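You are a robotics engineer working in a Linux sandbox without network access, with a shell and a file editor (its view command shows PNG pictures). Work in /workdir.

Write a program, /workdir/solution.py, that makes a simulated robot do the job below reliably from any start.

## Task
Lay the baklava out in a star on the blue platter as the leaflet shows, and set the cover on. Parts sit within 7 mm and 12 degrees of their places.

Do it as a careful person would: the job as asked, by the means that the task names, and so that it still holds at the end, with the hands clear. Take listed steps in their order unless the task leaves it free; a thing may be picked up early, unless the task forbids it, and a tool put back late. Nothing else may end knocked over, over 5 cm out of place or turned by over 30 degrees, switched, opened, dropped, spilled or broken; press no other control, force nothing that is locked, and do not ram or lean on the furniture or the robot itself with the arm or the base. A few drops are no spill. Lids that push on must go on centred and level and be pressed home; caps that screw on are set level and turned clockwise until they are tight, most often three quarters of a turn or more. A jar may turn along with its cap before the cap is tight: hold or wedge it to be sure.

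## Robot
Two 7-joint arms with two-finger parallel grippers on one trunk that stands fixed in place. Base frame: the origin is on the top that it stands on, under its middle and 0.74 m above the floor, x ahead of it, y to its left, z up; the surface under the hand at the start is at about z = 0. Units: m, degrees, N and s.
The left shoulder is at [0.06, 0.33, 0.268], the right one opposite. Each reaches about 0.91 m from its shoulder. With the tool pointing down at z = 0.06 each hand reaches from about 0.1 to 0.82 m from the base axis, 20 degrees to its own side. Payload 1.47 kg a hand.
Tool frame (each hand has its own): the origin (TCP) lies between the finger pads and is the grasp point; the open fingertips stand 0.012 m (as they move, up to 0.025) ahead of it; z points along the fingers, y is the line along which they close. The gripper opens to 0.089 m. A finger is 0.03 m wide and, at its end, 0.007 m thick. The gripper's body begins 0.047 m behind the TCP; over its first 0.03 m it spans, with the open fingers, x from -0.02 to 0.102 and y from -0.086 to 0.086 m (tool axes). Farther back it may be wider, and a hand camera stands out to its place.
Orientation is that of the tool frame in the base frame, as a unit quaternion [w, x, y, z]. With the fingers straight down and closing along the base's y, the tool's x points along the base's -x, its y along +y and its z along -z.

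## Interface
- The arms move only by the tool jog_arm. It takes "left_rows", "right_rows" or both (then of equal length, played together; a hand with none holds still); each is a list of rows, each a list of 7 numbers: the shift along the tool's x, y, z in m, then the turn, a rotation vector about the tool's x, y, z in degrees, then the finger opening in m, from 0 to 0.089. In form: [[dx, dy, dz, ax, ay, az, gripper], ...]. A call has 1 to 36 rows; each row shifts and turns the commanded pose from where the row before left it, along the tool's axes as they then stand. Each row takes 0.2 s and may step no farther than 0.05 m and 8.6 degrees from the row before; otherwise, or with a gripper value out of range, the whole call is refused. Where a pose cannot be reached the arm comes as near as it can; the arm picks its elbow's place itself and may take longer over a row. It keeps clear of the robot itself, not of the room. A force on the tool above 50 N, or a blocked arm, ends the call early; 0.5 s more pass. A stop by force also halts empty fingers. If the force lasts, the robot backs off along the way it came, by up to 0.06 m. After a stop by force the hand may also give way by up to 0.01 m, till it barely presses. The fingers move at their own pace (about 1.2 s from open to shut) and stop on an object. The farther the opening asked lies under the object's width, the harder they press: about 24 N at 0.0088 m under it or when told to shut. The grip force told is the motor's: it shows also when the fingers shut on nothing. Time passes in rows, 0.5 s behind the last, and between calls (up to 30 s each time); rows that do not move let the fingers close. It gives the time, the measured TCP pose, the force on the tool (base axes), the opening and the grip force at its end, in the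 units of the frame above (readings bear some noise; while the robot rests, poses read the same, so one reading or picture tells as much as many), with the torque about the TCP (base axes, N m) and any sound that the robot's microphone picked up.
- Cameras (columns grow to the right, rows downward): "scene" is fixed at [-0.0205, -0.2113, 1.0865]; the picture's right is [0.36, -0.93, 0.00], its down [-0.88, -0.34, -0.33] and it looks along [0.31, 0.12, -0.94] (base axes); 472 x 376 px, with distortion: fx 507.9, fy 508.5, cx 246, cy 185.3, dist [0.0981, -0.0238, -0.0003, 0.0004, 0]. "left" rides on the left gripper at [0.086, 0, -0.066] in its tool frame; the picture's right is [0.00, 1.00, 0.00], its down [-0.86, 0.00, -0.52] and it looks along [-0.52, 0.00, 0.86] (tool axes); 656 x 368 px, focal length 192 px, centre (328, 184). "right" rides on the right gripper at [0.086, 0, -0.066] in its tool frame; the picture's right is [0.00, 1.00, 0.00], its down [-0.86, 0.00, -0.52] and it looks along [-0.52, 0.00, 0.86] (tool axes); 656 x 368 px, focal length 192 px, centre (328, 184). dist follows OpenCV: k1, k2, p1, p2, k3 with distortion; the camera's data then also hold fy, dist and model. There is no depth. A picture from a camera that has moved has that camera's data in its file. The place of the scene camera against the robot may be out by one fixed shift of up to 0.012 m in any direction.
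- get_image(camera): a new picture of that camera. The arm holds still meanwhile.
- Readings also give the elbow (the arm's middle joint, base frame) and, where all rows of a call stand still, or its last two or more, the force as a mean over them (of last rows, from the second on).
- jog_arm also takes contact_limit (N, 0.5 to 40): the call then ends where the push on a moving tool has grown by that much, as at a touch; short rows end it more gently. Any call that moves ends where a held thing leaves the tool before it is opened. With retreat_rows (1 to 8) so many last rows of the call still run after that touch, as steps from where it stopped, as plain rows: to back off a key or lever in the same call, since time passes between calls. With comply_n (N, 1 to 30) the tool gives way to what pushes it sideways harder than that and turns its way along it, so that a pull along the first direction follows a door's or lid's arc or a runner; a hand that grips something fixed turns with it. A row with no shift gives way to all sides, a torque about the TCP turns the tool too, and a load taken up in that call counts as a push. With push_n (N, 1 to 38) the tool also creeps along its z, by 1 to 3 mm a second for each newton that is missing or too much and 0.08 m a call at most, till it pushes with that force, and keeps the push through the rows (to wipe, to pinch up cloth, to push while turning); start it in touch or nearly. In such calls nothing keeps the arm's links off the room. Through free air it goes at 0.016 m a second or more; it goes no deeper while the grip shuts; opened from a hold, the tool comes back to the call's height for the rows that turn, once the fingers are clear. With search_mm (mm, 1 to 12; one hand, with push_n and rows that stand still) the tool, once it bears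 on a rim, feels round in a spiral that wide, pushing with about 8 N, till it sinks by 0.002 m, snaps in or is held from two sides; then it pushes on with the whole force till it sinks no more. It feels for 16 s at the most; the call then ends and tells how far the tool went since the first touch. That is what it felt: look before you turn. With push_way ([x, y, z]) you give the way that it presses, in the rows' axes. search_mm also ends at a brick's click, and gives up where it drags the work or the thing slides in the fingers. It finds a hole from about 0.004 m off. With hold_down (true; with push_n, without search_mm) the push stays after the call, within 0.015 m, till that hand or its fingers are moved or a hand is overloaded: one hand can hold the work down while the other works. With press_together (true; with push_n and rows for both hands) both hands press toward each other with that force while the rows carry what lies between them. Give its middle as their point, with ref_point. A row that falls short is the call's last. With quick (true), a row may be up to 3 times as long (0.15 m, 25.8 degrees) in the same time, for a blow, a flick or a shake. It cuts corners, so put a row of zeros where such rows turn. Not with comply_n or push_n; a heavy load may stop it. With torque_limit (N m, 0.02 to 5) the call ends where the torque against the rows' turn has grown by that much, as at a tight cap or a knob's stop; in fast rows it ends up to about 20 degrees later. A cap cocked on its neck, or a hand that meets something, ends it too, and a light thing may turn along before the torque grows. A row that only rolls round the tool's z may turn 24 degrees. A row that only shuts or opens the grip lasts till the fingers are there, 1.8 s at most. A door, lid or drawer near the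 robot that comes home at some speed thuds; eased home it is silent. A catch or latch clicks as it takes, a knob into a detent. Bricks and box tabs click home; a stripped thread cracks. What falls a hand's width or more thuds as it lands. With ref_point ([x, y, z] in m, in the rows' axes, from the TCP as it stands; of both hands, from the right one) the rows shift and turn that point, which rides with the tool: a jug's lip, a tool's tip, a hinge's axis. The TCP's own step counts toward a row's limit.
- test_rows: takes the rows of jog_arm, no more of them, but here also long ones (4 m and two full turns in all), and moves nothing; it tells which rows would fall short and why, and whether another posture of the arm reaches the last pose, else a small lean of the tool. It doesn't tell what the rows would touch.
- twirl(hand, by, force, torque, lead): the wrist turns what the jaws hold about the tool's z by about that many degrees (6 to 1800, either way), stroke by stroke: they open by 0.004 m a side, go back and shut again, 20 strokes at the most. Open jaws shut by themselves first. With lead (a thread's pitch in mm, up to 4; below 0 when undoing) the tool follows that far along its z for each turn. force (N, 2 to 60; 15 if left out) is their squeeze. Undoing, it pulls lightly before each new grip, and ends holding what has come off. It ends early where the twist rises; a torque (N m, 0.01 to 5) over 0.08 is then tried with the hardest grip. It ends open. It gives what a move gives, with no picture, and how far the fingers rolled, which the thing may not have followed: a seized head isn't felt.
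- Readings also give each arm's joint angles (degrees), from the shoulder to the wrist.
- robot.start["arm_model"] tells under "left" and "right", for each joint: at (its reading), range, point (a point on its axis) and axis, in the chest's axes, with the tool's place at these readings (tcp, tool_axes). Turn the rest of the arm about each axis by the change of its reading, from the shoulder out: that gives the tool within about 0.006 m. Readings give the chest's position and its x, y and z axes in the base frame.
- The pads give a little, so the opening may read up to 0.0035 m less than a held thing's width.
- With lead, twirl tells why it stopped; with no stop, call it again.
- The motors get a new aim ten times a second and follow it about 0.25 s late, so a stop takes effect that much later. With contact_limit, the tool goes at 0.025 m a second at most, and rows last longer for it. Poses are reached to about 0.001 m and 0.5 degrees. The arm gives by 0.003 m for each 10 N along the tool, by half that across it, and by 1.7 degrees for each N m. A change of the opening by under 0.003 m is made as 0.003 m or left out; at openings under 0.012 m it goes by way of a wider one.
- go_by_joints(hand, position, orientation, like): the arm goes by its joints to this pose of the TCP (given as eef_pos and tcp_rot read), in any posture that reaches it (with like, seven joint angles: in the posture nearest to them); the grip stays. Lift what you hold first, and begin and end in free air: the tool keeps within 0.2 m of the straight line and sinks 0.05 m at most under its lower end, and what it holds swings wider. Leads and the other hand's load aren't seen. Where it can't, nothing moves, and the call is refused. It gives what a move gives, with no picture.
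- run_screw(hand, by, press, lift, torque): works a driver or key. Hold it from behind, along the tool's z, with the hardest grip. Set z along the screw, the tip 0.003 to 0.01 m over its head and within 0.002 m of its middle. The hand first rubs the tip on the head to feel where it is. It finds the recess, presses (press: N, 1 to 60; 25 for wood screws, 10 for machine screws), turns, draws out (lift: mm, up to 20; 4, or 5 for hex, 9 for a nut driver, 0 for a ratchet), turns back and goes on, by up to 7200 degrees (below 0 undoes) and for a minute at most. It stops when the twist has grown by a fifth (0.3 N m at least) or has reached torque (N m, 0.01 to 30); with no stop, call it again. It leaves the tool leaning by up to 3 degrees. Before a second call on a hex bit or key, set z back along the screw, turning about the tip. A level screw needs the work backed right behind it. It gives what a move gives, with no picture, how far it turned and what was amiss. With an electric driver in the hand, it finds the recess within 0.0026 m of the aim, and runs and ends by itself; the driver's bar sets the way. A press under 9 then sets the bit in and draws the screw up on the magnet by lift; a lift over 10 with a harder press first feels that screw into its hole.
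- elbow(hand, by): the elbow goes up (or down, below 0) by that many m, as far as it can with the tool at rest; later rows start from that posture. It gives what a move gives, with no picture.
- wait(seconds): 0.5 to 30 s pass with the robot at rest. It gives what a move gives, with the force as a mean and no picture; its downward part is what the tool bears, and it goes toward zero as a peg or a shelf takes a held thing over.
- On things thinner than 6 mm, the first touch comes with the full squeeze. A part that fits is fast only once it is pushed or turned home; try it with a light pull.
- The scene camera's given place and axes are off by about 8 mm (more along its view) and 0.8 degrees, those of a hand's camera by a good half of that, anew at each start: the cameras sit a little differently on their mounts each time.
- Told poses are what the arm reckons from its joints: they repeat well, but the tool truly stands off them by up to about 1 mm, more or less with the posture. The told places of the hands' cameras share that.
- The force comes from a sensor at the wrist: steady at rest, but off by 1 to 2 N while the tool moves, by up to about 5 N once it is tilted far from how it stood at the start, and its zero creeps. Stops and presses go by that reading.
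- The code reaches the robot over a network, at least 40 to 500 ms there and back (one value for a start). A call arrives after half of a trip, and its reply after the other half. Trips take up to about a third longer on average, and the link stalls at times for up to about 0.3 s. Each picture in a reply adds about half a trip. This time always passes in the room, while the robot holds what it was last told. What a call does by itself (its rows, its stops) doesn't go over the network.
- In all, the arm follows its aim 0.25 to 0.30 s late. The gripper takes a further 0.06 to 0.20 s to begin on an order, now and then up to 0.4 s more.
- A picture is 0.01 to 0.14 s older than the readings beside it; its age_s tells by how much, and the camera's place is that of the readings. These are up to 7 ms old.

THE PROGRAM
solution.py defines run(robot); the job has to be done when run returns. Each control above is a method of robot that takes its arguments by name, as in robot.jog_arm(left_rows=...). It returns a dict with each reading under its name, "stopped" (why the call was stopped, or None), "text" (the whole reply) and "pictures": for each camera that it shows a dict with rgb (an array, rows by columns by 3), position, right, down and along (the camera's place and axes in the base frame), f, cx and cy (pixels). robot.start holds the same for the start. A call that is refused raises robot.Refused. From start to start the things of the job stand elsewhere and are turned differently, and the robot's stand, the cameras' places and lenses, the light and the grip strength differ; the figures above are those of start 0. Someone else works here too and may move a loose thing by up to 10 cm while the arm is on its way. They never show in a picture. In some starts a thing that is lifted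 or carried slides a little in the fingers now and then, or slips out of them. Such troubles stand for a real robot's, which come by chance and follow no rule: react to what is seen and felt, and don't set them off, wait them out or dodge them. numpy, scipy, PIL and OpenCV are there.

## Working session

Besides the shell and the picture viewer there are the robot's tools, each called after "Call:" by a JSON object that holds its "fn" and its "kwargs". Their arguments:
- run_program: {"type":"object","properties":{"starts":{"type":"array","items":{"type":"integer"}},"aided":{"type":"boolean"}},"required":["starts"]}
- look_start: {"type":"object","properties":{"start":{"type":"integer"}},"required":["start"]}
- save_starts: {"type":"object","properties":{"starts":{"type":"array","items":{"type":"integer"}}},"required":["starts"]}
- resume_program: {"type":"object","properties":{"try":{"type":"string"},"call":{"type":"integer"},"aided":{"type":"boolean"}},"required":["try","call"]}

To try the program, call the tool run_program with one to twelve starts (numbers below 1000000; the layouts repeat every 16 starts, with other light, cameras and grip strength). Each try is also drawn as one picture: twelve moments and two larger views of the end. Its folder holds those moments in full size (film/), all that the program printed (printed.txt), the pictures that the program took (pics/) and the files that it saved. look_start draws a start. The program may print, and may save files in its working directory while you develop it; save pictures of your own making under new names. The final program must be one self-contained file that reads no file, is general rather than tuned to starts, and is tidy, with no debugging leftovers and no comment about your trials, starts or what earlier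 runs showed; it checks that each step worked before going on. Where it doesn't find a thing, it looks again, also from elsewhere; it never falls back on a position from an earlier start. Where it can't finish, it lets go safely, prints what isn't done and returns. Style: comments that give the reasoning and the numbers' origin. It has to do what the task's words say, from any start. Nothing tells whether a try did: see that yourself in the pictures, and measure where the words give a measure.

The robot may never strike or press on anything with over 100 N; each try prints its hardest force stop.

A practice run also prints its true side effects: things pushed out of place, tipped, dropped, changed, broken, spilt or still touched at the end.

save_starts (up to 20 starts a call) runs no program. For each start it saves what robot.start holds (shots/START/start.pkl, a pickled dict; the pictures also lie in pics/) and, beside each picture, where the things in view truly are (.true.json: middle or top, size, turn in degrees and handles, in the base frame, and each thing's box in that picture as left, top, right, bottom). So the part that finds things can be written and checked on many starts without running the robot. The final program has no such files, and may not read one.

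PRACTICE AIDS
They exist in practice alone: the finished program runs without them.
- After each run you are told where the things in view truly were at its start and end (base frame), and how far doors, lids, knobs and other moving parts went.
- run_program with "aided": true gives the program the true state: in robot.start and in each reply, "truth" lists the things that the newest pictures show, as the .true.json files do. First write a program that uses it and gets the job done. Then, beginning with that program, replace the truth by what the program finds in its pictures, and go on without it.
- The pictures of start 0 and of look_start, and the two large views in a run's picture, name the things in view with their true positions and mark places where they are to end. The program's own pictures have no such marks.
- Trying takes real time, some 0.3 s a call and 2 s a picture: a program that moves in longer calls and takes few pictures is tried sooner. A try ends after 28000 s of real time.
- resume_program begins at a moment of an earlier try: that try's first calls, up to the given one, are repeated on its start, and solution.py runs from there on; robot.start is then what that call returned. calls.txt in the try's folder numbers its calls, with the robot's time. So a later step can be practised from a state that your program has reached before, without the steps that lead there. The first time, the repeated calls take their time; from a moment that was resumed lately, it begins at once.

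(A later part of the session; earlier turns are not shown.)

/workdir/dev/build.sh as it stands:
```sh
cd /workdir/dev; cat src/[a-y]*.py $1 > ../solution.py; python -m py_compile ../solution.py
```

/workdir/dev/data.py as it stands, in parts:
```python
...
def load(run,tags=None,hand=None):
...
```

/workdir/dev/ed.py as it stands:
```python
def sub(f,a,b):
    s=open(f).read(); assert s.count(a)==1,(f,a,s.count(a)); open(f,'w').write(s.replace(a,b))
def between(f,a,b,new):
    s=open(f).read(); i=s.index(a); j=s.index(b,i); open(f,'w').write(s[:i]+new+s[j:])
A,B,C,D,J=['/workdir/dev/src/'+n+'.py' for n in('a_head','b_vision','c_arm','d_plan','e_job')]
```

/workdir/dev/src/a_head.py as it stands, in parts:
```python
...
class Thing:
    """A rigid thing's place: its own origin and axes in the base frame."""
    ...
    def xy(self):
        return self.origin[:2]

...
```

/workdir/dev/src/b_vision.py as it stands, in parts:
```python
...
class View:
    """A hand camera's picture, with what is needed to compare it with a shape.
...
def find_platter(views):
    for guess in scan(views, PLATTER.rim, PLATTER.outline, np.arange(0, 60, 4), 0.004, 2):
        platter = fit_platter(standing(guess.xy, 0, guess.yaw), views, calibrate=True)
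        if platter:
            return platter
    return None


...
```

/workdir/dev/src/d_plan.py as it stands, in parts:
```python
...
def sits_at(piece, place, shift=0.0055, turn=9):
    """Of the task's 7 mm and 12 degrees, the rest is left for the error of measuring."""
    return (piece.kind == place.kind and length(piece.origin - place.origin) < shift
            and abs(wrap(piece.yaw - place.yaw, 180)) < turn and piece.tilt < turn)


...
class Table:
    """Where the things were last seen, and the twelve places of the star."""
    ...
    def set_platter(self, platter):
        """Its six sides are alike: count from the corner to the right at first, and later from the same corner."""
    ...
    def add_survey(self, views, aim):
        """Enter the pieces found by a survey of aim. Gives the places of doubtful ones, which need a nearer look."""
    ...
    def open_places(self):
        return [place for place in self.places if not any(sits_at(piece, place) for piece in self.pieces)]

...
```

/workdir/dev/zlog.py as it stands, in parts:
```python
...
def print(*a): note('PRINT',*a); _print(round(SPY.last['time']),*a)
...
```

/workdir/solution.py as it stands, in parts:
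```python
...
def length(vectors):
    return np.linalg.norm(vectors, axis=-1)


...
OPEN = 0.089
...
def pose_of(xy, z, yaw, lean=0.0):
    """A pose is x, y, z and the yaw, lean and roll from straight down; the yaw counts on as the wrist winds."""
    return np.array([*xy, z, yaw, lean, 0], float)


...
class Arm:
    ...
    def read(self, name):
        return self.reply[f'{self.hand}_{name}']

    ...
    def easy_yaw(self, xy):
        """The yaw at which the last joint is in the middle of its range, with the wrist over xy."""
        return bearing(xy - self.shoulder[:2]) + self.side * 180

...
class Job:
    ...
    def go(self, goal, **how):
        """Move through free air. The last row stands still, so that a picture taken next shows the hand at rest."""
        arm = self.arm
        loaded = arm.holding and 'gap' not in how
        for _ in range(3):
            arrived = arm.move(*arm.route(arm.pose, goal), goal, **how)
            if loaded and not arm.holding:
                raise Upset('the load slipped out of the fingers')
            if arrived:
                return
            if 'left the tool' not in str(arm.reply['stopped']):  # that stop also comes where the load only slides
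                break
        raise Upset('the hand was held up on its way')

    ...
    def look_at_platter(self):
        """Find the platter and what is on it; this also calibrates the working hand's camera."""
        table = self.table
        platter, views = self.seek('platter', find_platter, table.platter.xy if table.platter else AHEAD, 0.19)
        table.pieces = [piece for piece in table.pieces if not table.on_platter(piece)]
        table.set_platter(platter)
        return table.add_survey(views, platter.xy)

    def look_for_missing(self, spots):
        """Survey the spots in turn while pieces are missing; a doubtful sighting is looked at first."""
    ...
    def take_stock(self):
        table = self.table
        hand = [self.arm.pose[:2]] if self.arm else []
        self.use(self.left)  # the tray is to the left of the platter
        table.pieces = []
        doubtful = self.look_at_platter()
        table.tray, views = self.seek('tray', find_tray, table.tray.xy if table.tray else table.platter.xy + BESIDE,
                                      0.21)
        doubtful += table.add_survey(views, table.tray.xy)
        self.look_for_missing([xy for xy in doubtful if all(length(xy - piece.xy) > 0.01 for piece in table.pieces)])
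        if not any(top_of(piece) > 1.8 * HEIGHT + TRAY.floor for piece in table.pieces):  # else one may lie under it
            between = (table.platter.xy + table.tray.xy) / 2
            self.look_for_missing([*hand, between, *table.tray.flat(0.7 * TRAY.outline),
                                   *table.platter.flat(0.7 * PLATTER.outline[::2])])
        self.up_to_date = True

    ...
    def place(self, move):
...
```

```bash
cd /workdir/runs; sed -n '292,306p' 031_start640005/calls.txt | awk '{printf "%s:%s:%s ",$1,$2,substr($4,1,2)}'; echo; cd ../dev; cat > t27.py <<'EOF'
from tl import *
import json,sys
def view(f,mount,gap=0.0888):
    j=json.load(open(f+'.json')); j['rgb']=cv2.imread(f+'.png')[...,::-1]
    y=np.array(j['right']); d=np.array(j['down']); a=np.array(j['along']); s=0.5193;c=0.8546
    x=-c*d-s*a; z=-s*d+c*a; R=np.column_stack([x,y,z])
    return View(j,mount,Thing(np.array(j['position'])-R@[0.086,0,-0.066],R),gap)
if __name__=='__main__':
  for names in(('349_right','351_right','353_right'),('378_right','382_right','384_right')):
    m=np.zeros(6); V=[view('/workdir/runs/031_start32/pics/'+n,m) for n in names]
    pl=find_platter(V); t=Table(); t.set_platter(pl); d=t.add_survey(V,pl.xy)
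    print(len(t.pieces),d,(m*[1e3,1e3,1e3,1,1,1]).round(1),[(p.kind,p.xy.round(3)) for p in t.open_places()])
    print([(p.kind,p.origin.round(4),round(p.yaw),round(p.tilt,1)) for p in t.pieces if not any(sits_at(p,q) for q in t.places)])
EOF
python t27.py
```

```text
292:455.4:jo 293:458.3:jo 294:459.4:jo 295:461.4:jo 296:462.5:jo 297:464.2:jo 298:465.5:jo 299:465.6:ge 300:467.6:jo 301:473.5:jo 302:479.2:jo 303:480.2:jo 304:480.4:ge 305:484.6:jo 306:484.7:ge 
11 [array([ 0.3802, -0.1159])] [-2.3  3.5  2.1 -0.2 -0.6  0. ] [('walnut', array([ 0.377, -0.116]))]
[]
12 [] [-2.2  4.1  2.1 -0.  -0.6 -0.1] []
[]
```

```bash
cd /workdir/dev; cp ../solution.py v24.py; cat > zz.py <<'EOF'

np.set_printoptions(precision=3, suppress=True, linewidth=170)
def run(robot):
    job=Job(robot); arm=job.arm=job.left
    class R:
        Refused=robot.Refused
        def jog_arm(s,**k):
            r=robot.jog_arm(**k); print(len(k['left_rows']),r['left_joint angles'],r['left_force'],{a:str(v)[:250] for a,v in r.items() if not a.startswith(('left_','right_','chest')) and a not in('text','truth','pictures')}); return r
    arm.robot=R(); print(arm.pose,arm.read('joint angles'))
    for goal,how in((pose_of([0.36,0.56],0.24,110),{}),(pose_of([0.35,-0.169],0.19,arm.easy_yaw(np.array([0.35,-0.169]))-105),dict(turn=8,gap=OPEN))):
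        try: job.go(goal,**how)
        except Upset as u: print(u)
        print(goal,arm.measured_pose)
EOF
sh build.sh zz.py
```

```text
(no output)
```

Call:
{"fn": "resume_program", "kwargs": {"try": "031_start640005", "call": 300}}

```text
start 640005: the program ran to its end; ended at 479 s after 2 calls; force stops 0; side effects: none; picture: runs/032_start640005/film.png
truly, at the start (base frame, m): six-sided platter middle [0.35, -0.169, 0.009], turned -87.0 degrees; pistachio baklava middle [0.23, 0.259, 0.017], turned -64.0 degrees; pistachio baklava middle [0.224, 0.18, 0.017], turned -64.0 degrees; pistachio baklava middle [0.218, 0.101, 0.017], turned -64.0 degrees; pistachio baklava middle [0.298, 0.254, 0.017], turned -64.0 degrees; pistachio baklava middle [0.292, 0.175, 0.017], turned -64.0 degrees; pistachio baklava middle [0.286, 0.096, 0.017], turned -64.0 degrees; walnut baklava middle [0.366, 0.249, 0.017], turned -64.0 degrees; chocolate baklava middle [0.433, 0.243, 0.017], turned -64.0 degrees; walnut baklava middle [0.36, 0.17, 0.017], turned -64.0 degrees; chocolate baklava middle [0.427, 0.165, 0.017], turned -64.0 degrees; walnut baklava middle [0.354, 0.091, 0.017], turned -64.0 degrees; chocolate baklava middle [0.421, 0.086, 0.017], turned -64.0 degrees; platter cover middle [0.284, -0.574, 0.042], turned -171.0 degrees; leaflet middle [0.603, -0.17, 0.133], turned -91.0 degrees; baklava tray middle [0.326, 0.172, 0.006], turned -94.0 degrees
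truly, at the end (base frame, m): six-sided platter middle [0.35, -0.169, 0.009], turned -87.0 degrees; pistachio baklava middle [0.399, -0.167, 0.02], turned -178.0 degrees; pistachio baklava middle [0.329, -0.214, 0.02], turned -116.0 degrees; pistachio baklava middle [0.371, -0.126, 0.02], turned -117.0 degrees; pistachio baklava middle [0.322, -0.13, 0.02], turned -56.0 degrees; pistachio baklava middle [0.301, -0.173, 0.02], turned 3.0 degrees; pistachio baklava middle [0.376, -0.211, 0.02], turned -55.0 degrees; walnut baklava middle [0.421, -0.123, 0.02], turned -56.0 degrees; chocolate baklava middle [0.427, -0.208, 0.02], turned -116.0 degrees; walnut baklava middle [0.356, -0.256, 0.02], turned 4.0 degrees; chocolate baklava middle [0.278, -0.216, 0.02], turned -56.0 degrees; walnut baklava middle [0.274, -0.131, 0.02], turned -116.0 degrees; chocolate baklava middle [0.344, -0.084, 0.02], turned 4.0 degrees; platter cover middle [0.284, -0.574, 0.042], turned -171.0 degrees; leaflet middle [0.603, -0.17, 0.133], turned -91.0 degrees; bag of almonds middle [0.593, -0.626, 0.095], turned -102.0 degrees
[ 0.425 -0.189  0.2   94.016 20.222 -0.107] [70.4, 23.3, -21.5, 98.1, 27.6, 46.1, -51.2]
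26 [33.8, -39.5, -58.3, 131.0, -34.0, 75.4, -77.9] [-0.1, 0.0, 0.3] {'stopped': 'None', 'time': '473.5', "left joints allow a turn about the tool's z of": '[120.0, -280.0]'}
[  0.36   0.56   0.24 110.     0.     0.  ] [  0.361   0.56    0.24  109.95    0.066   0.094]
25 [81.3, 24.6, -25.8, 93.5, 11.5, 64.8, -112.2] [-0.1, 0.1, 0.1] {'stopped': 'None', 'time': '479.2', "left joints allow a turn about the tool's z of": '[70.0, -310.0]'}
[ 0.35  -0.169  0.19  15.164  0.     0.   ] [ 0.349 -0.17   0.19  15.288 -0.03   0.227]
```

```bash
cd /workdir/dev; cat > e12.py <<'EOF'
from ed import *
sub(J,"""            if 'left the tool' not in str(arm.reply['stopped']):  # that stop also comes where the load only slides
                break
""","""            # A long way may end a little off, and a load that only slides stops the call too. Then go on, unless
            # something pushes on the hand: the reading is off by 5 N at most, and the cover weighs 3 N.
            stop = arm.reply['stopped']
            if length(arm.read('force')) > 8 or stop and 'left the tool' not in str(stop):
                break
""")
sub(J,"""        self.look_at_platter()
        if table.open_places():
""","""        doubtful = self.look_at_platter()
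        self.look_for_missing(doubtful + [place.xy for place in table.open_places()])
        if table.open_places():
""")
EOF
python e12.py; sh build.sh; cd ..; awk 'length>120{print FNR}' solution.py; diff dev/v24.py solution.py; grep -n -i -E 'truth|open\(|pickle|debug|STOP_AFTER|HOOK' solution.py; md5sum solution.py
```

```text
950c950,953
<             if 'left the tool' not in str(arm.reply['stopped']):  # that stop also comes where the load only slides
---
>             # A long way may end a little off, and a load that only slides stops the call too. Then go on, unless
>             # something pushes on the hand: the reading is off by 5 N at most, and the cover weighs 3 N.
>             stop = arm.reply['stopped']
>             if length(arm.read('force')) > 8 or stop and 'left the tool' not in str(stop):
1271c1274,1275
<         self.look_at_platter()
---
>         doubtful = self.look_at_platter()
>         self.look_for_missing(doubtful + [place.xy for place in table.open_places()])
6da8389e8caabd9751fb233558bf414a  solution.py
```

Call:
{"fn": "run_program", "kwargs": {"starts": [48,53,100,118,135,152,171,188,205,222,239,249]}}

```text
start 48: the program ran to its end; ended at 861 s after 403 calls; force stops 0; side effects: none; picture: runs/033_start48/film.png
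truly, at the start (base frame, m): six-sided platter middle [0.302, -0.154, 0.009], turned -93.0 degrees; pistachio baklava middle [0.182, 0.23, 0.017], turned -51.0 degrees; pistachio baklava middle [0.195, 0.152, 0.017], turned -51.0 degrees; pistachio baklava middle [0.207, 0.074, 0.017], turned -51.0 degrees; pistachio baklava middle [0.249, 0.241, 0.017], turned -51.0 degrees; pistachio baklava middle [0.262, 0.163, 0.017], turned -51.0 degrees; pistachio baklava middle [0.275, 0.085, 0.017], turned -51.0 degrees; walnut baklava middle [0.316, 0.252, 0.017], turned -51.0 degrees; chocolate baklava middle [0.384, 0.263, 0.017], turned -51.0 degrees; walnut baklava middle [0.329, 0.174, 0.017], turned -51.0 degrees; chocolate baklava middle [0.396, 0.185, 0.017], turned -51.0 degrees; walnut baklava middle [0.342, 0.096, 0.017], turned -51.0 degrees; chocolate baklava middle [0.409, 0.107, 0.017], turned -51.0 degrees; platter cover middle [0.245, -0.49, 0.042], turned 2.0 degrees; tea tin middle [0.59, 0.295, 0.058], turned -79.0 degrees; leaflet middle [0.593, -0.096, 0.133], turned -87.0 degrees
truly, at the end (base frame, m): six-sided platter middle [0.302, -0.154, 0.009], turned -93.0 degrees; pistachio baklava middle [0.276, -0.197, 0.02], turned -124.0 degrees; pistachio baklava middle [0.279, -0.11, 0.02], turned -64.0 degrees; pistachio baklava middle [0.253, -0.152, 0.02], turned -3.0 degrees; pistachio baklava middle [0.351, -0.156, 0.02], turned -4.0 degrees; pistachio baklava middle [0.327, -0.113, 0.02], turned -123.0 degrees; pistachio baklava middle [0.323, -0.198, 0.02], turned -63.0 degrees; walnut baklava middle [0.297, -0.24, 0.02], turned -3.0 degrees; chocolate baklava middle [0.375, -0.199, 0.02], turned -123.0 degrees; walnut baklava middle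 [0.229, -0.107, 0.02], turned -123.0 degrees; chocolate baklava middle [0.306, -0.068, 0.02], turned -3.0 degrees; walnut baklava middle [0.378, -0.115, 0.02], turned -63.0 degrees; chocolate baklava middle [0.225, -0.193, 0.02], turned -63.0 degrees; platter cover middle [0.301, -0.155, 0.049], turned 27.0 degrees; bag of walnuts middle [0.57, 0.57, 0.095], turned -102.0 degrees; bridge bar middle [0.405, 0.73, 0.005], turned -86.0 degrees
Looking again: the load slipped out of the fingers.
The star is laid out and the cover is on.

start 53: the program ran to its end; ended at 647 s after 394 calls; force stops 0; side effects: none; picture: runs/033_start53/film.png
truly, at the start (base frame, m): six-sided platter middle [0.35, -0.169, 0.009], turned -87.0 degrees; pistachio baklava middle [0.23, 0.259, 0.017], turned -64.0 degrees; pistachio baklava middle [0.224, 0.18, 0.017], turned -64.0 degrees; pistachio baklava middle [0.218, 0.101, 0.017], turned -64.0 degrees; pistachio baklava middle [0.298, 0.254, 0.017], turned -64.0 degrees; pistachio baklava middle [0.292, 0.175, 0.017], turned -64.0 degrees; pistachio baklava middle [0.286, 0.096, 0.017], turned -64.0 degrees; walnut baklava middle [0.366, 0.249, 0.017], turned -64.0 degrees; chocolate baklava middle [0.433, 0.243, 0.017], turned -64.0 degrees; walnut baklava middle [0.36, 0.17, 0.017], turned -64.0 degrees; chocolate baklava middle [0.427, 0.165, 0.017], turned -64.0 degrees; walnut baklava middle [0.354, 0.091, 0.017], turned -64.0 degrees; chocolate baklava middle [0.421, 0.086, 0.017], turned -64.0 degrees; platter cover middle [0.284, -0.574, 0.042], turned -171.0 degrees; leaflet middle [0.603, -0.17, 0.133], turned -91.0 degrees; baklava tray middle [0.326, 0.172, 0.006], turned -94.0 degrees
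truly, at the end (base frame, m): six-sided platter middle [0.35, -0.169, 0.009], turned -87.0 degrees; pistachio baklava middle [0.399, -0.169, 0.02], turned -177.0 degrees; pistachio baklava middle [0.328, -0.215, 0.02], turned -117.0 degrees; pistachio baklava middle [0.369, -0.126, 0.02], turned -117.0 degrees; pistachio baklava middle [0.319, -0.13, 0.02], turned -58.0 degrees; pistachio baklava middle [0.299, -0.174, 0.02], turned 3.0 degrees; pistachio baklava middle [0.375, -0.211, 0.02], turned -57.0 degrees; walnut baklava middle [0.352, -0.256, 0.02], turned 3.0 degrees; chocolate baklava middle [0.425, -0.207, 0.02], turned -117.0 degrees; walnut baklava middle [0.274, -0.13, 0.02], turned -117.0 degrees; chocolate baklava middle [0.277, -0.215, 0.02], turned -57.0 degrees; walnut baklava middle [0.42, -0.123, 0.02], turned -57.0 degrees; chocolate baklava middle [0.343, -0.086, 0.02], turned 3.0 degrees; platter cover middle [0.349, -0.17, 0.049], turned -146.0 degrees; bag of walnuts middle [0.57, 0.57, 0.095], turned -102.0 degrees; leaflet middle [0.603, -0.17, 0.133], turned -91.0 degrees
Looking again: the piece did not get down to its place.
Looking again: the piece did not get down to its place.
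The star is laid out and the cover is on.

start 100: the program ran to its end; ended at 608 s after 364 calls; force stops 0; side effects: none; picture: runs/033_start100/film.png
truly, at the start (base frame, m): six-sided platter middle [0.296, -0.189, 0.009], turned -87.0 degrees; pistachio baklava middle [0.178, 0.224, 0.017], turned -55.0 degrees; pistachio baklava middle [0.185, 0.145, 0.017], turned -55.0 degrees; pistachio baklava middle [0.192, 0.067, 0.017], turned -55.0 degrees; pistachio baklava middle [0.245, 0.23, 0.017], turned -55.0 degrees; pistachio baklava middle [0.253, 0.152, 0.017], turned -55.0 degrees; pistachio baklava middle [0.26, 0.073, 0.017], turned -55.0 degrees; walnut baklava middle [0.313, 0.237, 0.017], turned -55.0 degrees; chocolate baklava middle [0.381, 0.243, 0.017], turned -55.0 degrees; walnut baklava middle [0.32, 0.158, 0.017], turned -55.0 degrees; chocolate baklava middle [0.388, 0.164, 0.017], turned -55.0 degrees; walnut baklava middle [0.328, 0.079, 0.017], turned -55.0 degrees; chocolate baklava middle [0.395, 0.086, 0.017], turned -55.0 degrees; platter cover middle [0.257, -0.547, 0.042], turned 91.0 degrees; leaflet middle [0.578, -0.104, 0.133], turned -94.0 degrees; tea tin middle [0.59, 0.295, 0.058], turned -79.0 degrees
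truly, at the end (base frame, m): six-sided platter middle [0.296, -0.189, 0.009], turned -87.0 degrees; pistachio baklava middle [0.274, -0.232, 0.02], turned -117.0 degrees; pistachio baklava middle [0.269, -0.148, 0.02], turned -57.0 degrees; pistachio baklava middle [0.247, -0.193, 0.02], turned 2.0 degrees; pistachio baklava middle [0.345, -0.186, 0.02], turned 2.0 degrees; pistachio baklava middle [0.318, -0.146, 0.02], turned -117.0 degrees; pistachio baklava middle [0.322, -0.23, 0.02], turned -57.0 degrees; walnut baklava middle [0.3, -0.275, 0.02], turned 3.0 degrees; chocolate baklava middle [0.373, -0.226, 0.02], turned -118.0 degrees; walnut baklava middle [0.222, -0.15, 0.02], turned -118.0 degrees; chocolate baklava middle [0.223, -0.234, 0.02], turned -58.0 degrees; walnut baklava middle [0.369, -0.142, 0.02], turned -58.0 degrees; chocolate baklava middle [0.292, -0.103, 0.02], turned 3.0 degrees; platter cover middle [0.296, -0.189, 0.049], turned 92.0 degrees; bridge bar middle [0.405, 0.73, 0.005], turned -86.0 degrees; leaflet middle [0.578, -0.104, 0.133], turned -94.0 degrees
Looking again: a pistachio piece is not where it was.
The star is laid out and the cover is on.

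start 118: the program ran to its end; ended at 571 s after 346 calls; force stops 0; side effects: none; picture: runs/033_start118/film.png
truly, at the start (base frame, m): six-sided platter middle [0.318, -0.165, 0.009], turned -83.0 degrees; pistachio baklava middle [0.202, 0.265, 0.017], turned -67.0 degrees; pistachio baklava middle [0.193, 0.186, 0.017], turned -67.0 degrees; pistachio baklava middle [0.183, 0.108, 0.017], turned -67.0 degrees; pistachio baklava middle [0.269, 0.257, 0.017], turned -67.0 degrees; pistachio baklava middle [0.26, 0.178, 0.017], turned -67.0 degrees; pistachio baklava middle [0.251, 0.1, 0.017], turned -67.0 degrees; walnut baklava middle [0.337, 0.249, 0.017], turned -67.0 degrees; chocolate baklava middle [0.405, 0.24, 0.017], turned -67.0 degrees; walnut baklava middle [0.328, 0.17, 0.017], turned -67.0 degrees; chocolate baklava middle [0.395, 0.162, 0.017], turned -67.0 degrees; walnut baklava middle [0.318, 0.092, 0.017], turned -67.0 degrees; chocolate baklava middle [0.386, 0.084, 0.017], turned -67.0 degrees; platter cover middle [0.265, -0.493, 0.042], turned 108.0 degrees; leaflet middle [0.603, -0.097, 0.133], turned -96.0 degrees; tea tin middle [0.59, 0.295, 0.058], turned -79.0 degrees
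truly, at the end (base frame, m): six-sided platter middle [0.318, -0.165, 0.009], turned -83.0 degrees; pistachio baklava middle [0.368, -0.161, 0.02], turned -173.0 degrees; pistachio baklava middle [0.296, -0.209, 0.02], turned -112.0 degrees; pistachio baklava middle [0.338, -0.12, 0.02], turned -113.0 degrees; pistachio baklava middle [0.286, -0.126, 0.02], turned -53.0 degrees; pistachio baklava middle [0.271, -0.168, 0.02], turned 8.0 degrees; pistachio baklava middle [0.346, -0.204, 0.02], turned -53.0 degrees; walnut baklava middle [0.33, -0.251, 0.02], turned 7.0 degrees; chocolate baklava middle [0.249, -0.218, 0.02], turned -53.0 degrees; walnut baklava middle [0.24, -0.131, 0.02], turned -113.0 degrees; chocolate baklava middle [0.308, -0.08, 0.02], turned 7.0 degrees; walnut baklava middle [0.385, -0.114, 0.02], turned -53.0 degrees; chocolate baklava middle [0.398, -0.197, 0.02], turned -113.0 degrees; platter cover middle [0.319, -0.164, 0.049], turned 97.0 degrees; bridge bar middle [0.405, 0.73, 0.005], turned -86.0 degrees; leaflet middle [0.603, -0.097, 0.133], turned -96.0 degrees
The star is laid out and the cover is on.

start 135: the program ran to its end; ended at 647 s after 364 calls; force stops 0; side effects: none; picture: runs/033_start135/film.png
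truly, at the start (base frame, m): six-sided platter middle [0.3, -0.173, 0.009], turned -100.0 degrees; pistachio baklava middle [0.212, 0.253, 0.017], turned -61.0 degrees; pistachio baklava middle [0.21, 0.174, 0.017], turned -61.0 degrees; pistachio baklava middle [0.209, 0.095, 0.017], turned -61.0 degrees; pistachio baklava middle [0.28, 0.252, 0.017], turned -61.0 degrees; pistachio baklava middle [0.278, 0.173, 0.017], turned -61.0 degrees; pistachio baklava middle [0.277, 0.094, 0.017], turned -61.0 degrees; walnut baklava middle [0.348, 0.251, 0.017], turned -61.0 degrees; chocolate baklava middle [0.416, 0.249, 0.017], turned -61.0 degrees; walnut baklava middle [0.346, 0.172, 0.017], turned -61.0 degrees; chocolate baklava middle [0.414, 0.17, 0.017], turned -61.0 degrees; walnut baklava middle [0.345, 0.093, 0.017], turned -61.0 degrees; chocolate baklava middle [0.413, 0.091, 0.017], turned -61.0 degrees; platter cover middle [0.308, -0.499, 0.042], turned 70.0 degrees; leaflet middle [0.607, -0.207, 0.133], turned -91.0 degrees; tea tin middle [0.59, 0.295, 0.058], turned -79.0 degrees
truly, at the end (base frame, m): six-sided platter middle [0.3, -0.173, 0.009], turned -100.0 degrees; pistachio baklava middle [0.268, -0.215, 0.02], turned -129.0 degrees; pistachio baklava middle [0.349, -0.181, 0.02], turned -9.0 degrees; pistachio baklava middle [0.251, -0.167, 0.02], turned -9.0 degrees; pistachio baklava middle [0.281, -0.129, 0.02], turned -69.0 degrees; pistachio baklava middle [0.331, -0.136, 0.02], turned -129.0 degrees; pistachio baklava middle [0.317, -0.22, 0.02], turned -69.0 degrees; walnut baklava middle [0.284, -0.258, 0.02], turned -9.0 degrees; chocolate baklava middle [0.219, -0.203, 0.02], turned -69.0 degrees; walnut baklava middle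 [0.236, -0.119, 0.02], turned -129.0 degrees; chocolate baklava middle [0.313, -0.089, 0.02], turned -9.0 degrees; walnut baklava middle [0.38, -0.144, 0.02], turned -69.0 degrees; chocolate baklava middle [0.365, -0.23, 0.02], turned -129.0 degrees; platter cover middle [0.3, -0.174, 0.049], turned 80.0 degrees; bag of walnuts middle [0.57, 0.57, 0.095], turned -102.0 degrees; bridge bar middle [0.405, 0.73, 0.005], turned -86.0 degrees
Looking again: a pistachio piece is not where it was.
The star is laid out and the cover is on.

start 152: the program ran to its end; ended at 550 s after 348 calls; force stops 0; side effects: none; picture: runs/033_start152/film.png
truly, at the start (base frame, m): six-sided platter middle [0.212, -0.076, 0.009], turned 90.0 degrees; pistachio baklava middle [0.184, 0.325, 0.017], turned -64.0 degrees; pistachio baklava middle [0.178, 0.246, 0.017], turned -64.0 degrees; pistachio baklava middle [0.172, 0.167, 0.017], turned -64.0 degrees; pistachio baklava middle [0.251, 0.32, 0.017], turned -64.0 degrees; pistachio baklava middle [0.245, 0.241, 0.017], turned -64.0 degrees; pistachio baklava middle [0.239, 0.162, 0.017], turned -64.0 degrees; walnut baklava middle [0.319, 0.315, 0.017], turned -64.0 degrees; chocolate baklava middle [0.387, 0.309, 0.017], turned -64.0 degrees; walnut baklava middle [0.313, 0.236, 0.017], turned -64.0 degrees; chocolate baklava middle [0.381, 0.231, 0.017], turned -64.0 degrees; walnut baklava middle [0.307, 0.157, 0.017], turned -64.0 degrees; chocolate baklava middle [0.375, 0.152, 0.017], turned -64.0 degrees; platter cover middle [0.308, -0.423, 0.042], turned -18.0 degrees; leaflet middle [0.592, -0.062, 0.133], turned -93.0 degrees; tea tin middle [0.59, 0.395, 0.058], turned -79.0 degrees
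truly, at the end (base frame, m): six-sided platter middle [0.212, -0.076, 0.009], turned 90.0 degrees; pistachio baklava middle [0.185, -0.119, 0.02], turned -120.0 degrees; pistachio baklava middle [0.262, -0.077, 0.02], turned 0.0 degrees; pistachio baklava middle [0.238, -0.033, 0.02], turned -120.0 degrees; pistachio baklava middle [0.188, -0.032, 0.02], turned -60.0 degrees; pistachio baklava middle [0.164, -0.075, 0.02], turned 0.0 degrees; pistachio baklava middle [0.236, -0.119, 0.02], turned -60.0 degrees; walnut baklava middle [0.139, -0.033, 0.02], turned -120.0 degrees; chocolate baklava middle [0.211, 0.01, 0.02], turned 0.0 degrees; walnut baklava middle [0.212, -0.162, 0.02], turned 0.0 degrees; chocolate baklava middle [0.138, -0.119, 0.02], turned -60.0 degrees; walnut baklava middle [0.287, -0.032, 0.02], turned -60.0 degrees; chocolate baklava middle [0.287, -0.118, 0.02], turned -120.0 degrees; platter cover middle [0.213, -0.076, 0.049], turned -30.0 degrees; bag of walnuts middle [0.57, 0.67, 0.095], turned -102.0 degrees; tea tin middle [0.59, 0.395, 0.058], turned -79.0 degrees
The star is laid out and the cover is on.

start 171: the program ran to its end; ended at 580 s after 354 calls; force stops 0; side effects: none; picture: runs/033_start171/film.png
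truly, at the start (base frame, m): six-sided platter middle [0.343, -0.17, 0.009], turned -86.0 degrees; pistachio baklava middle [0.203, 0.229, 0.017], turned -55.0 degrees; pistachio baklava middle [0.21, 0.15, 0.017], turned -55.0 degrees; pistachio baklava middle [0.217, 0.072, 0.017], turned -55.0 degrees; pistachio baklava middle [0.271, 0.235, 0.017], turned -55.0 degrees; pistachio baklava middle [0.278, 0.156, 0.017], turned -55.0 degrees; pistachio baklava middle [0.285, 0.078, 0.017], turned -55.0 degrees; walnut baklava middle [0.339, 0.241, 0.017], turned -55.0 degrees; chocolate baklava middle [0.407, 0.247, 0.017], turned -55.0 degrees; walnut baklava middle [0.346, 0.163, 0.017], turned -55.0 degrees; chocolate baklava middle [0.414, 0.169, 0.017], turned -55.0 degrees; walnut baklava middle [0.353, 0.084, 0.017], turned -55.0 degrees; chocolate baklava middle [0.421, 0.09, 0.017], turned -55.0 degrees; platter cover middle [0.282, -0.513, 0.042], turned -140.0 degrees; leaflet middle [0.597, -0.089, 0.133], turned -92.0 degrees; tea tin middle [0.59, 0.295, 0.058], turned -79.0 degrees
truly, at the end (base frame, m): six-sided platter middle [0.343, -0.17, 0.009], turned -86.0 degrees; pistachio baklava middle [0.322, -0.214, 0.02], turned -115.0 degrees; pistachio baklava middle [0.294, -0.174, 0.02], turned 4.0 degrees; pistachio baklava middle [0.365, -0.127, 0.02], turned -115.0 degrees; pistachio baklava middle [0.391, -0.166, 0.02], turned 5.0 degrees; pistachio baklava middle [0.316, -0.127, 0.02], turned -56.0 degrees; pistachio baklava middle [0.37, -0.211, 0.02], turned -56.0 degrees; walnut baklava middle [0.349, -0.255, 0.02], turned 4.0 degrees; chocolate baklava middle [0.336, -0.085, 0.02], turned 5.0 degrees; walnut baklava middle [0.267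, -0.132, 0.02], turned -116.0 degrees; chocolate baklava middle [0.272, -0.218, 0.02], turned -56.0 degrees; walnut baklava middle [0.414, -0.122, 0.02], turned -56.0 degrees; chocolate baklava middle [0.42, -0.209, 0.02], turned -115.0 degrees; platter cover middle [0.343, -0.17, 0.049], turned -146.0 degrees; bridge bar middle [0.405, 0.73, 0.005], turned -86.0 degrees; mill crank middle [0.251, 0.749, 0.022], turned -96.0 degrees
The star is laid out and the cover is on.

start 188: the program ran to its end; ended at 584 s after 368 calls; force stops 0; side effects: none; picture: runs/033_start188/film.png
truly, at the start (base frame, m): six-sided platter middle [0.345, 0.032, 0.009], turned -87.0 degrees; pistachio baklava middle [0.173, 0.417, 0.017], turned -55.0 degrees; pistachio baklava middle [0.179, 0.339, 0.017], turned -55.0 degrees; pistachio baklava middle [0.186, 0.26, 0.017], turned -55.0 degrees; pistachio baklava middle [0.24, 0.423, 0.017], turned -55.0 degrees; pistachio baklava middle [0.247, 0.344, 0.017], turned -55.0 degrees; pistachio baklava middle [0.253, 0.266, 0.017], turned -55.0 degrees; walnut baklava middle [0.308, 0.429, 0.017], turned -55.0 degrees; chocolate baklava middle [0.376, 0.434, 0.017], turned -55.0 degrees; walnut baklava middle [0.315, 0.35, 0.017], turned -55.0 degrees; chocolate baklava middle [0.382, 0.355, 0.017], turned -55.0 degrees; walnut baklava middle [0.321, 0.271, 0.017], turned -55.0 degrees; chocolate baklava middle [0.389, 0.277, 0.017], turned -55.0 degrees; platter cover middle [0.289, -0.3, 0.042], turned 1.0 degrees; leaflet middle [0.606, 0.106, 0.133], turned -86.0 degrees; mill crank middle [0.251, 0.949, 0.022], turned -96.0 degrees
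truly, at the end (base frame, m): six-sided platter middle [0.345, 0.032, 0.009], turned -87.0 degrees; pistachio baklava middle [0.396, 0.035, 0.02], turned 3.0 degrees; pistachio baklava middle [0.321, -0.011, 0.02], turned -117.0 degrees; pistachio baklava middle [0.297, 0.03, 0.02], turned 3.0 degrees; pistachio baklava middle [0.367, 0.075, 0.02], turned -117.0 degrees; pistachio baklava middle [0.32, 0.075, 0.02], turned -57.0 degrees; pistachio baklava middle [0.371, -0.008, 0.02], turned -56.0 degrees; walnut baklava middle [0.349, -0.053, 0.02], turned 3.0 degrees; chocolate baklava middle [0.422, -0.005, 0.02], turned -117.0 degrees; walnut baklava middle [0.27, 0.072, 0.02], turned -117.0 degrees; chocolate baklava middle [0.273, -0.015, 0.02], turned -57.0 degrees; walnut baklava middle [0.417, 0.078, 0.02], turned -57.0 degrees; chocolate baklava middle [0.34, 0.118, 0.02], turned 3.0 degrees; platter cover middle [0.346, 0.033, 0.049], turned -27.0 degrees; tea tin middle [0.59, 0.495, 0.058], turned -79.0 degrees; leaflet middle [0.606, 0.106, 0.133], turned -86.0 degrees
Looking again: a walnut piece is not where it was.
The star is laid out and the cover is on.

start 205: the program ran to its end; ended at 713 s after 401 calls; force stops 0; side effects: none; picture: runs/033_start205/film.png
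truly, at the start (base frame, m): six-sided platter middle [0.32, -0.167, 0.009], turned -97.0 degrees; pistachio baklava middle [0.181, 0.244, 0.017], turned -49.0 degrees; pistachio baklava middle [0.196, 0.167, 0.017], turned -49.0 degrees; pistachio baklava middle [0.211, 0.089, 0.017], turned -49.0 degrees; pistachio baklava middle [0.248, 0.257, 0.017], turned -49.0 degrees; pistachio baklava middle [0.263, 0.18, 0.017], turned -49.0 degrees; pistachio baklava middle [0.278, 0.102, 0.017], turned -49.0 degrees; walnut baklava middle [0.315, 0.27, 0.017], turned -49.0 degrees; chocolate baklava middle [0.381, 0.283, 0.017], turned -49.0 degrees; walnut baklava middle [0.33, 0.192, 0.017], turned -49.0 degrees; chocolate baklava middle [0.396, 0.205, 0.017], turned -49.0 degrees; walnut baklava middle [0.345, 0.115, 0.017], turned -49.0 degrees; chocolate baklava middle [0.411, 0.128, 0.017], turned -49.0 degrees; platter cover middle [0.269, -0.483, 0.042], turned -90.0 degrees; leaflet middle [0.593, -0.256, 0.133], turned -90.0 degrees; tea tin middle [0.59, 0.295, 0.058], turned -79.0 degrees
truly, at the end (base frame, m): six-sided platter middle [0.32, -0.167, 0.009], turned -97.0 degrees; pistachio baklava middle [0.29, -0.206, 0.02], turned -127.0 degrees; pistachio baklava middle [0.301, -0.123, 0.02], turned -67.0 degrees; pistachio baklava middle [0.272, -0.16, 0.02], turned -7.0 degrees; pistachio baklava middle [0.369, -0.172, 0.02], turned -7.0 degrees; pistachio baklava middle [0.349, -0.128, 0.02], turned -127.0 degrees; pistachio baklava middle [0.34, -0.213, 0.02], turned -67.0 degrees; walnut baklava middle [0.252, -0.116, 0.02], turned -127.0 degrees; chocolate baklava middle [0.241, -0.2, 0.02], turned -67.0 degrees; walnut baklava middle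 [0.31, -0.253, 0.02], turned -7.0 degrees; chocolate baklava middle [0.388, -0.219, 0.02], turned -127.0 degrees; walnut baklava middle [0.399, -0.133, 0.02], turned -67.0 degrees; chocolate baklava middle [0.331, -0.082, 0.02], turned -7.0 degrees; platter cover middle [0.32, -0.167, 0.049], turned -97.0 degrees; bridge bar middle [0.405, 0.73, 0.005], turned -86.0 degrees; mill crank middle [0.251, 0.749, 0.022], turned -96.0 degrees
Looking again: a chocolate piece is not where it was.
Looking again: the fingers did not close on the sides of the piece.
The star is laid out and the cover is on.

start 222: the program ran to its end; ended at 561 s after 340 calls; force stops 0; side effects: none; picture: runs/033_start222/film.png
truly, at the start (base frame, m): six-sided platter middle [0.283, -0.103, 0.009], turned -89.0 degrees; pistachio baklava middle [0.183, 0.277, 0.017], turned -54.0 degrees; pistachio baklava middle [0.191, 0.198, 0.017], turned -54.0 degrees; pistachio baklava middle [0.199, 0.119, 0.017], turned -54.0 degrees; pistachio baklava middle [0.25, 0.284, 0.017], turned -54.0 degrees; pistachio baklava middle [0.259, 0.205, 0.017], turned -54.0 degrees; pistachio baklava middle [0.267, 0.127, 0.017], turned -54.0 degrees; walnut baklava middle [0.318, 0.291, 0.017], turned -54.0 degrees; chocolate baklava middle [0.385, 0.298, 0.017], turned -54.0 degrees; walnut baklava middle [0.326, 0.213, 0.017], turned -54.0 degrees; chocolate baklava middle [0.394, 0.22, 0.017], turned -54.0 degrees; walnut baklava middle [0.335, 0.134, 0.017], turned -54.0 degrees; chocolate baklava middle [0.402, 0.141, 0.017], turned -54.0 degrees; platter cover middle [0.299, -0.451, 0.042], turned -91.0 degrees; leaflet middle [0.616, -0.191, 0.133], turned -91.0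 degrees; baklava tray middle [0.292, 0.209, 0.006], turned -84.0 degrees
truly, at the end (base frame, m): six-sided platter middle [0.283, -0.103, 0.009], turned -89.0 degrees; pistachio baklava middle [0.262, -0.146, 0.02], turned -118.0 degrees; pistachio baklava middle [0.256, -0.062, 0.02], turned -59.0 degrees; pistachio baklava middle [0.234, -0.105, 0.02], turned 1.0 degrees; pistachio baklava middle [0.333, -0.104, 0.02], turned 1.0 degrees; pistachio baklava middle [0.307, -0.06, 0.02], turned -118.0 degrees; pistachio baklava middle [0.309, -0.144, 0.02], turned -58.0 degrees; walnut baklava middle [0.286, -0.189, 0.02], turned 1.0 degrees; chocolate baklava middle [0.36, -0.143, 0.02], turned -119.0 degrees; walnut baklava middle [0.209, -0.061, 0.02], turned -119.0 degrees; chocolate baklava middle [0.21, -0.147, 0.02], turned -59.0 degrees; walnut baklava middle [0.356, -0.059, 0.02], turned -59.0 degrees; chocolate baklava middle [0.282, -0.018, 0.02], turned 1.0 degrees; platter cover middle [0.284, -0.103, 0.049], turned -89.0 degrees; bag of walnuts middle [0.57, 0.62, 0.095], turned -102.0 degrees; mill crank middle [0.251, 0.799, 0.022], turned -96.0 degrees
The star is laid out and the cover is on.

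start 239: the program ran to its end; ended at 739 s after 373 calls; force stops 0; side effects: none; picture: runs/033_start239/film.png
truly, at the start (base frame, m): six-sided platter middle [0.287, -0.161, 0.009], turned -94.0 degrees; pistachio baklava middle [0.192, 0.231, 0.017], turned -51.0 degrees; pistachio baklava middle [0.204, 0.153, 0.017], turned -51.0 degrees; pistachio baklava middle [0.216, 0.075, 0.017], turned -51.0 degrees; pistachio baklava middle [0.259, 0.241, 0.017], turned -51.0 degrees; pistachio baklava middle [0.271, 0.163, 0.017], turned -51.0 degrees; pistachio baklava middle [0.283, 0.085, 0.017], turned -51.0 degrees; walnut baklava middle [0.326, 0.251, 0.017], turned -51.0 degrees; chocolate baklava middle [0.394, 0.262, 0.017], turned -51.0 degrees; walnut baklava middle [0.338, 0.173, 0.017], turned -51.0 degrees; chocolate baklava middle [0.406, 0.184, 0.017], turned -51.0 degrees; walnut baklava middle [0.35, 0.095, 0.017], turned -51.0 degrees; chocolate baklava middle [0.418, 0.105, 0.017], turned -51.0 degrees; platter cover middle [0.348, -0.534, 0.042], turned -92.0 degrees; tea tin middle [0.59, 0.295, 0.058], turned -79.0 degrees; baklava tray middle [0.305, 0.168, 0.006], turned -81.0 degrees
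truly, at the end (base frame, m): six-sided platter middle [0.287, -0.161, 0.009], turned -94.0 degrees; pistachio baklava middle [0.261, -0.204, 0.02], turned -124.0 degrees; pistachio baklava middle [0.266, -0.118, 0.02], turned -64.0 degrees; pistachio baklava middle [0.238, -0.162, 0.02], turned -4.0 degrees; pistachio baklava middle [0.336, -0.162, 0.02], turned -4.0 degrees; pistachio baklava middle [0.315, -0.121, 0.02], turned -123.0 degrees; pistachio baklava middle [0.31, -0.205, 0.02], turned -64.0 degrees; walnut baklava middle [0.281, -0.247, 0.02], turned -4.0 degrees; chocolate baklava middle [0.359, -0.21, 0.02], turned -124.0 degrees; walnut baklava middle [0.218, -0.116, 0.02], turned -124.0 degrees; chocolate baklava middle [0.295, -0.076, 0.02], turned -4.0 degrees; walnut baklava middle [0.365, -0.125, 0.02], turned -64.0 degrees; chocolate baklava middle [0.21, -0.199, 0.02], turned -64.0 degrees; platter cover middle [0.288, -0.161, 0.049], turned -93.0 degrees; bag of walnuts middle [0.57, 0.57, 0.095], turned -102.0 degrees; bridge bar middle [0.405, 0.73, 0.005], turned -86.0 degrees
Looking again: a pistachio piece is not where it was.
The star is laid out and the cover is on.

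start 249: the program ran to its end; ended at 649 s after 379 calls; force stops 0; side effects: none; picture: runs/033_start249/film.png
truly, at the start (base frame, m): six-sided platter middle [0.356, -0.162, 0.009], turned -88.0 degrees; pistachio baklava middle [0.184, 0.24, 0.017], turned -47.0 degrees; pistachio baklava middle [0.202, 0.163, 0.017], turned -47.0 degrees; pistachio baklava middle [0.22, 0.086, 0.017], turned -47.0 degrees; pistachio baklava middle [0.25, 0.256, 0.017], turned -47.0 degrees; pistachio baklava middle [0.268, 0.179, 0.017], turned -47.0 degrees; pistachio baklava middle [0.286, 0.102, 0.017], turned -47.0 degrees; walnut baklava middle [0.316, 0.271, 0.017], turned -47.0 degrees; chocolate baklava middle [0.382, 0.287, 0.017], turned -47.0 degrees; walnut baklava middle [0.334, 0.194, 0.017], turned -47.0 degrees; chocolate baklava middle [0.4, 0.21, 0.017], turned -47.0 degrees; walnut baklava middle [0.352, 0.117, 0.017], turned -47.0 degrees; chocolate baklava middle [0.419, 0.133, 0.017], turned -47.0 degrees; platter cover middle [0.235, -0.537, 0.042], turned 106.0 degrees; tea tin middle [0.59, 0.295, 0.058], turned -79.0 degrees; baklava tray middle [0.301, 0.187, 0.006], turned -77.0 degrees
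truly, at the end (base frame, m): six-sided platter middle [0.356, -0.162, 0.009], turned -88.0 degrees; pistachio baklava middle [0.402, -0.161, 0.02], turned -178.0 degrees; pistachio baklava middle [0.33, -0.121, 0.02], turned -58.0 degrees; pistachio baklava middle [0.308, -0.163, 0.02], turned 2.0 degrees; pistachio baklava middle [0.33, -0.206, 0.02], turned -118.0 degrees; pistachio baklava middle [0.377, -0.118, 0.02], turned -119.0 degrees; pistachio baklava middle [0.381, -0.204, 0.02], turned -58.0 degrees; walnut baklava middle [0.428, -0.117, 0.02], turned -58.0 degrees; chocolate baklava middle [0.283, -0.207, 0.02], turned -58.0 degrees; walnut baklava middle [0.358, -0.248, 0.02], turned 2.0 degrees; chocolate baklava middle [0.353, -0.076, 0.02], turned 3.0 degrees; walnut baklava middle [0.281, -0.121, 0.02], turned -118.0 degrees; chocolate baklava middle [0.431, -0.203, 0.02], turned -118.0 degrees; platter cover middle [0.355, -0.163, 0.049], turned 92.0 degrees; mill crank middle [0.251, 0.749, 0.022], turned -96.0 degrees; leaflet middle [0.602, -0.176, 0.133], turned -91.0 degrees
Looking again: a walnut piece is not where it was.
The star is laid out and the cover is on.
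```

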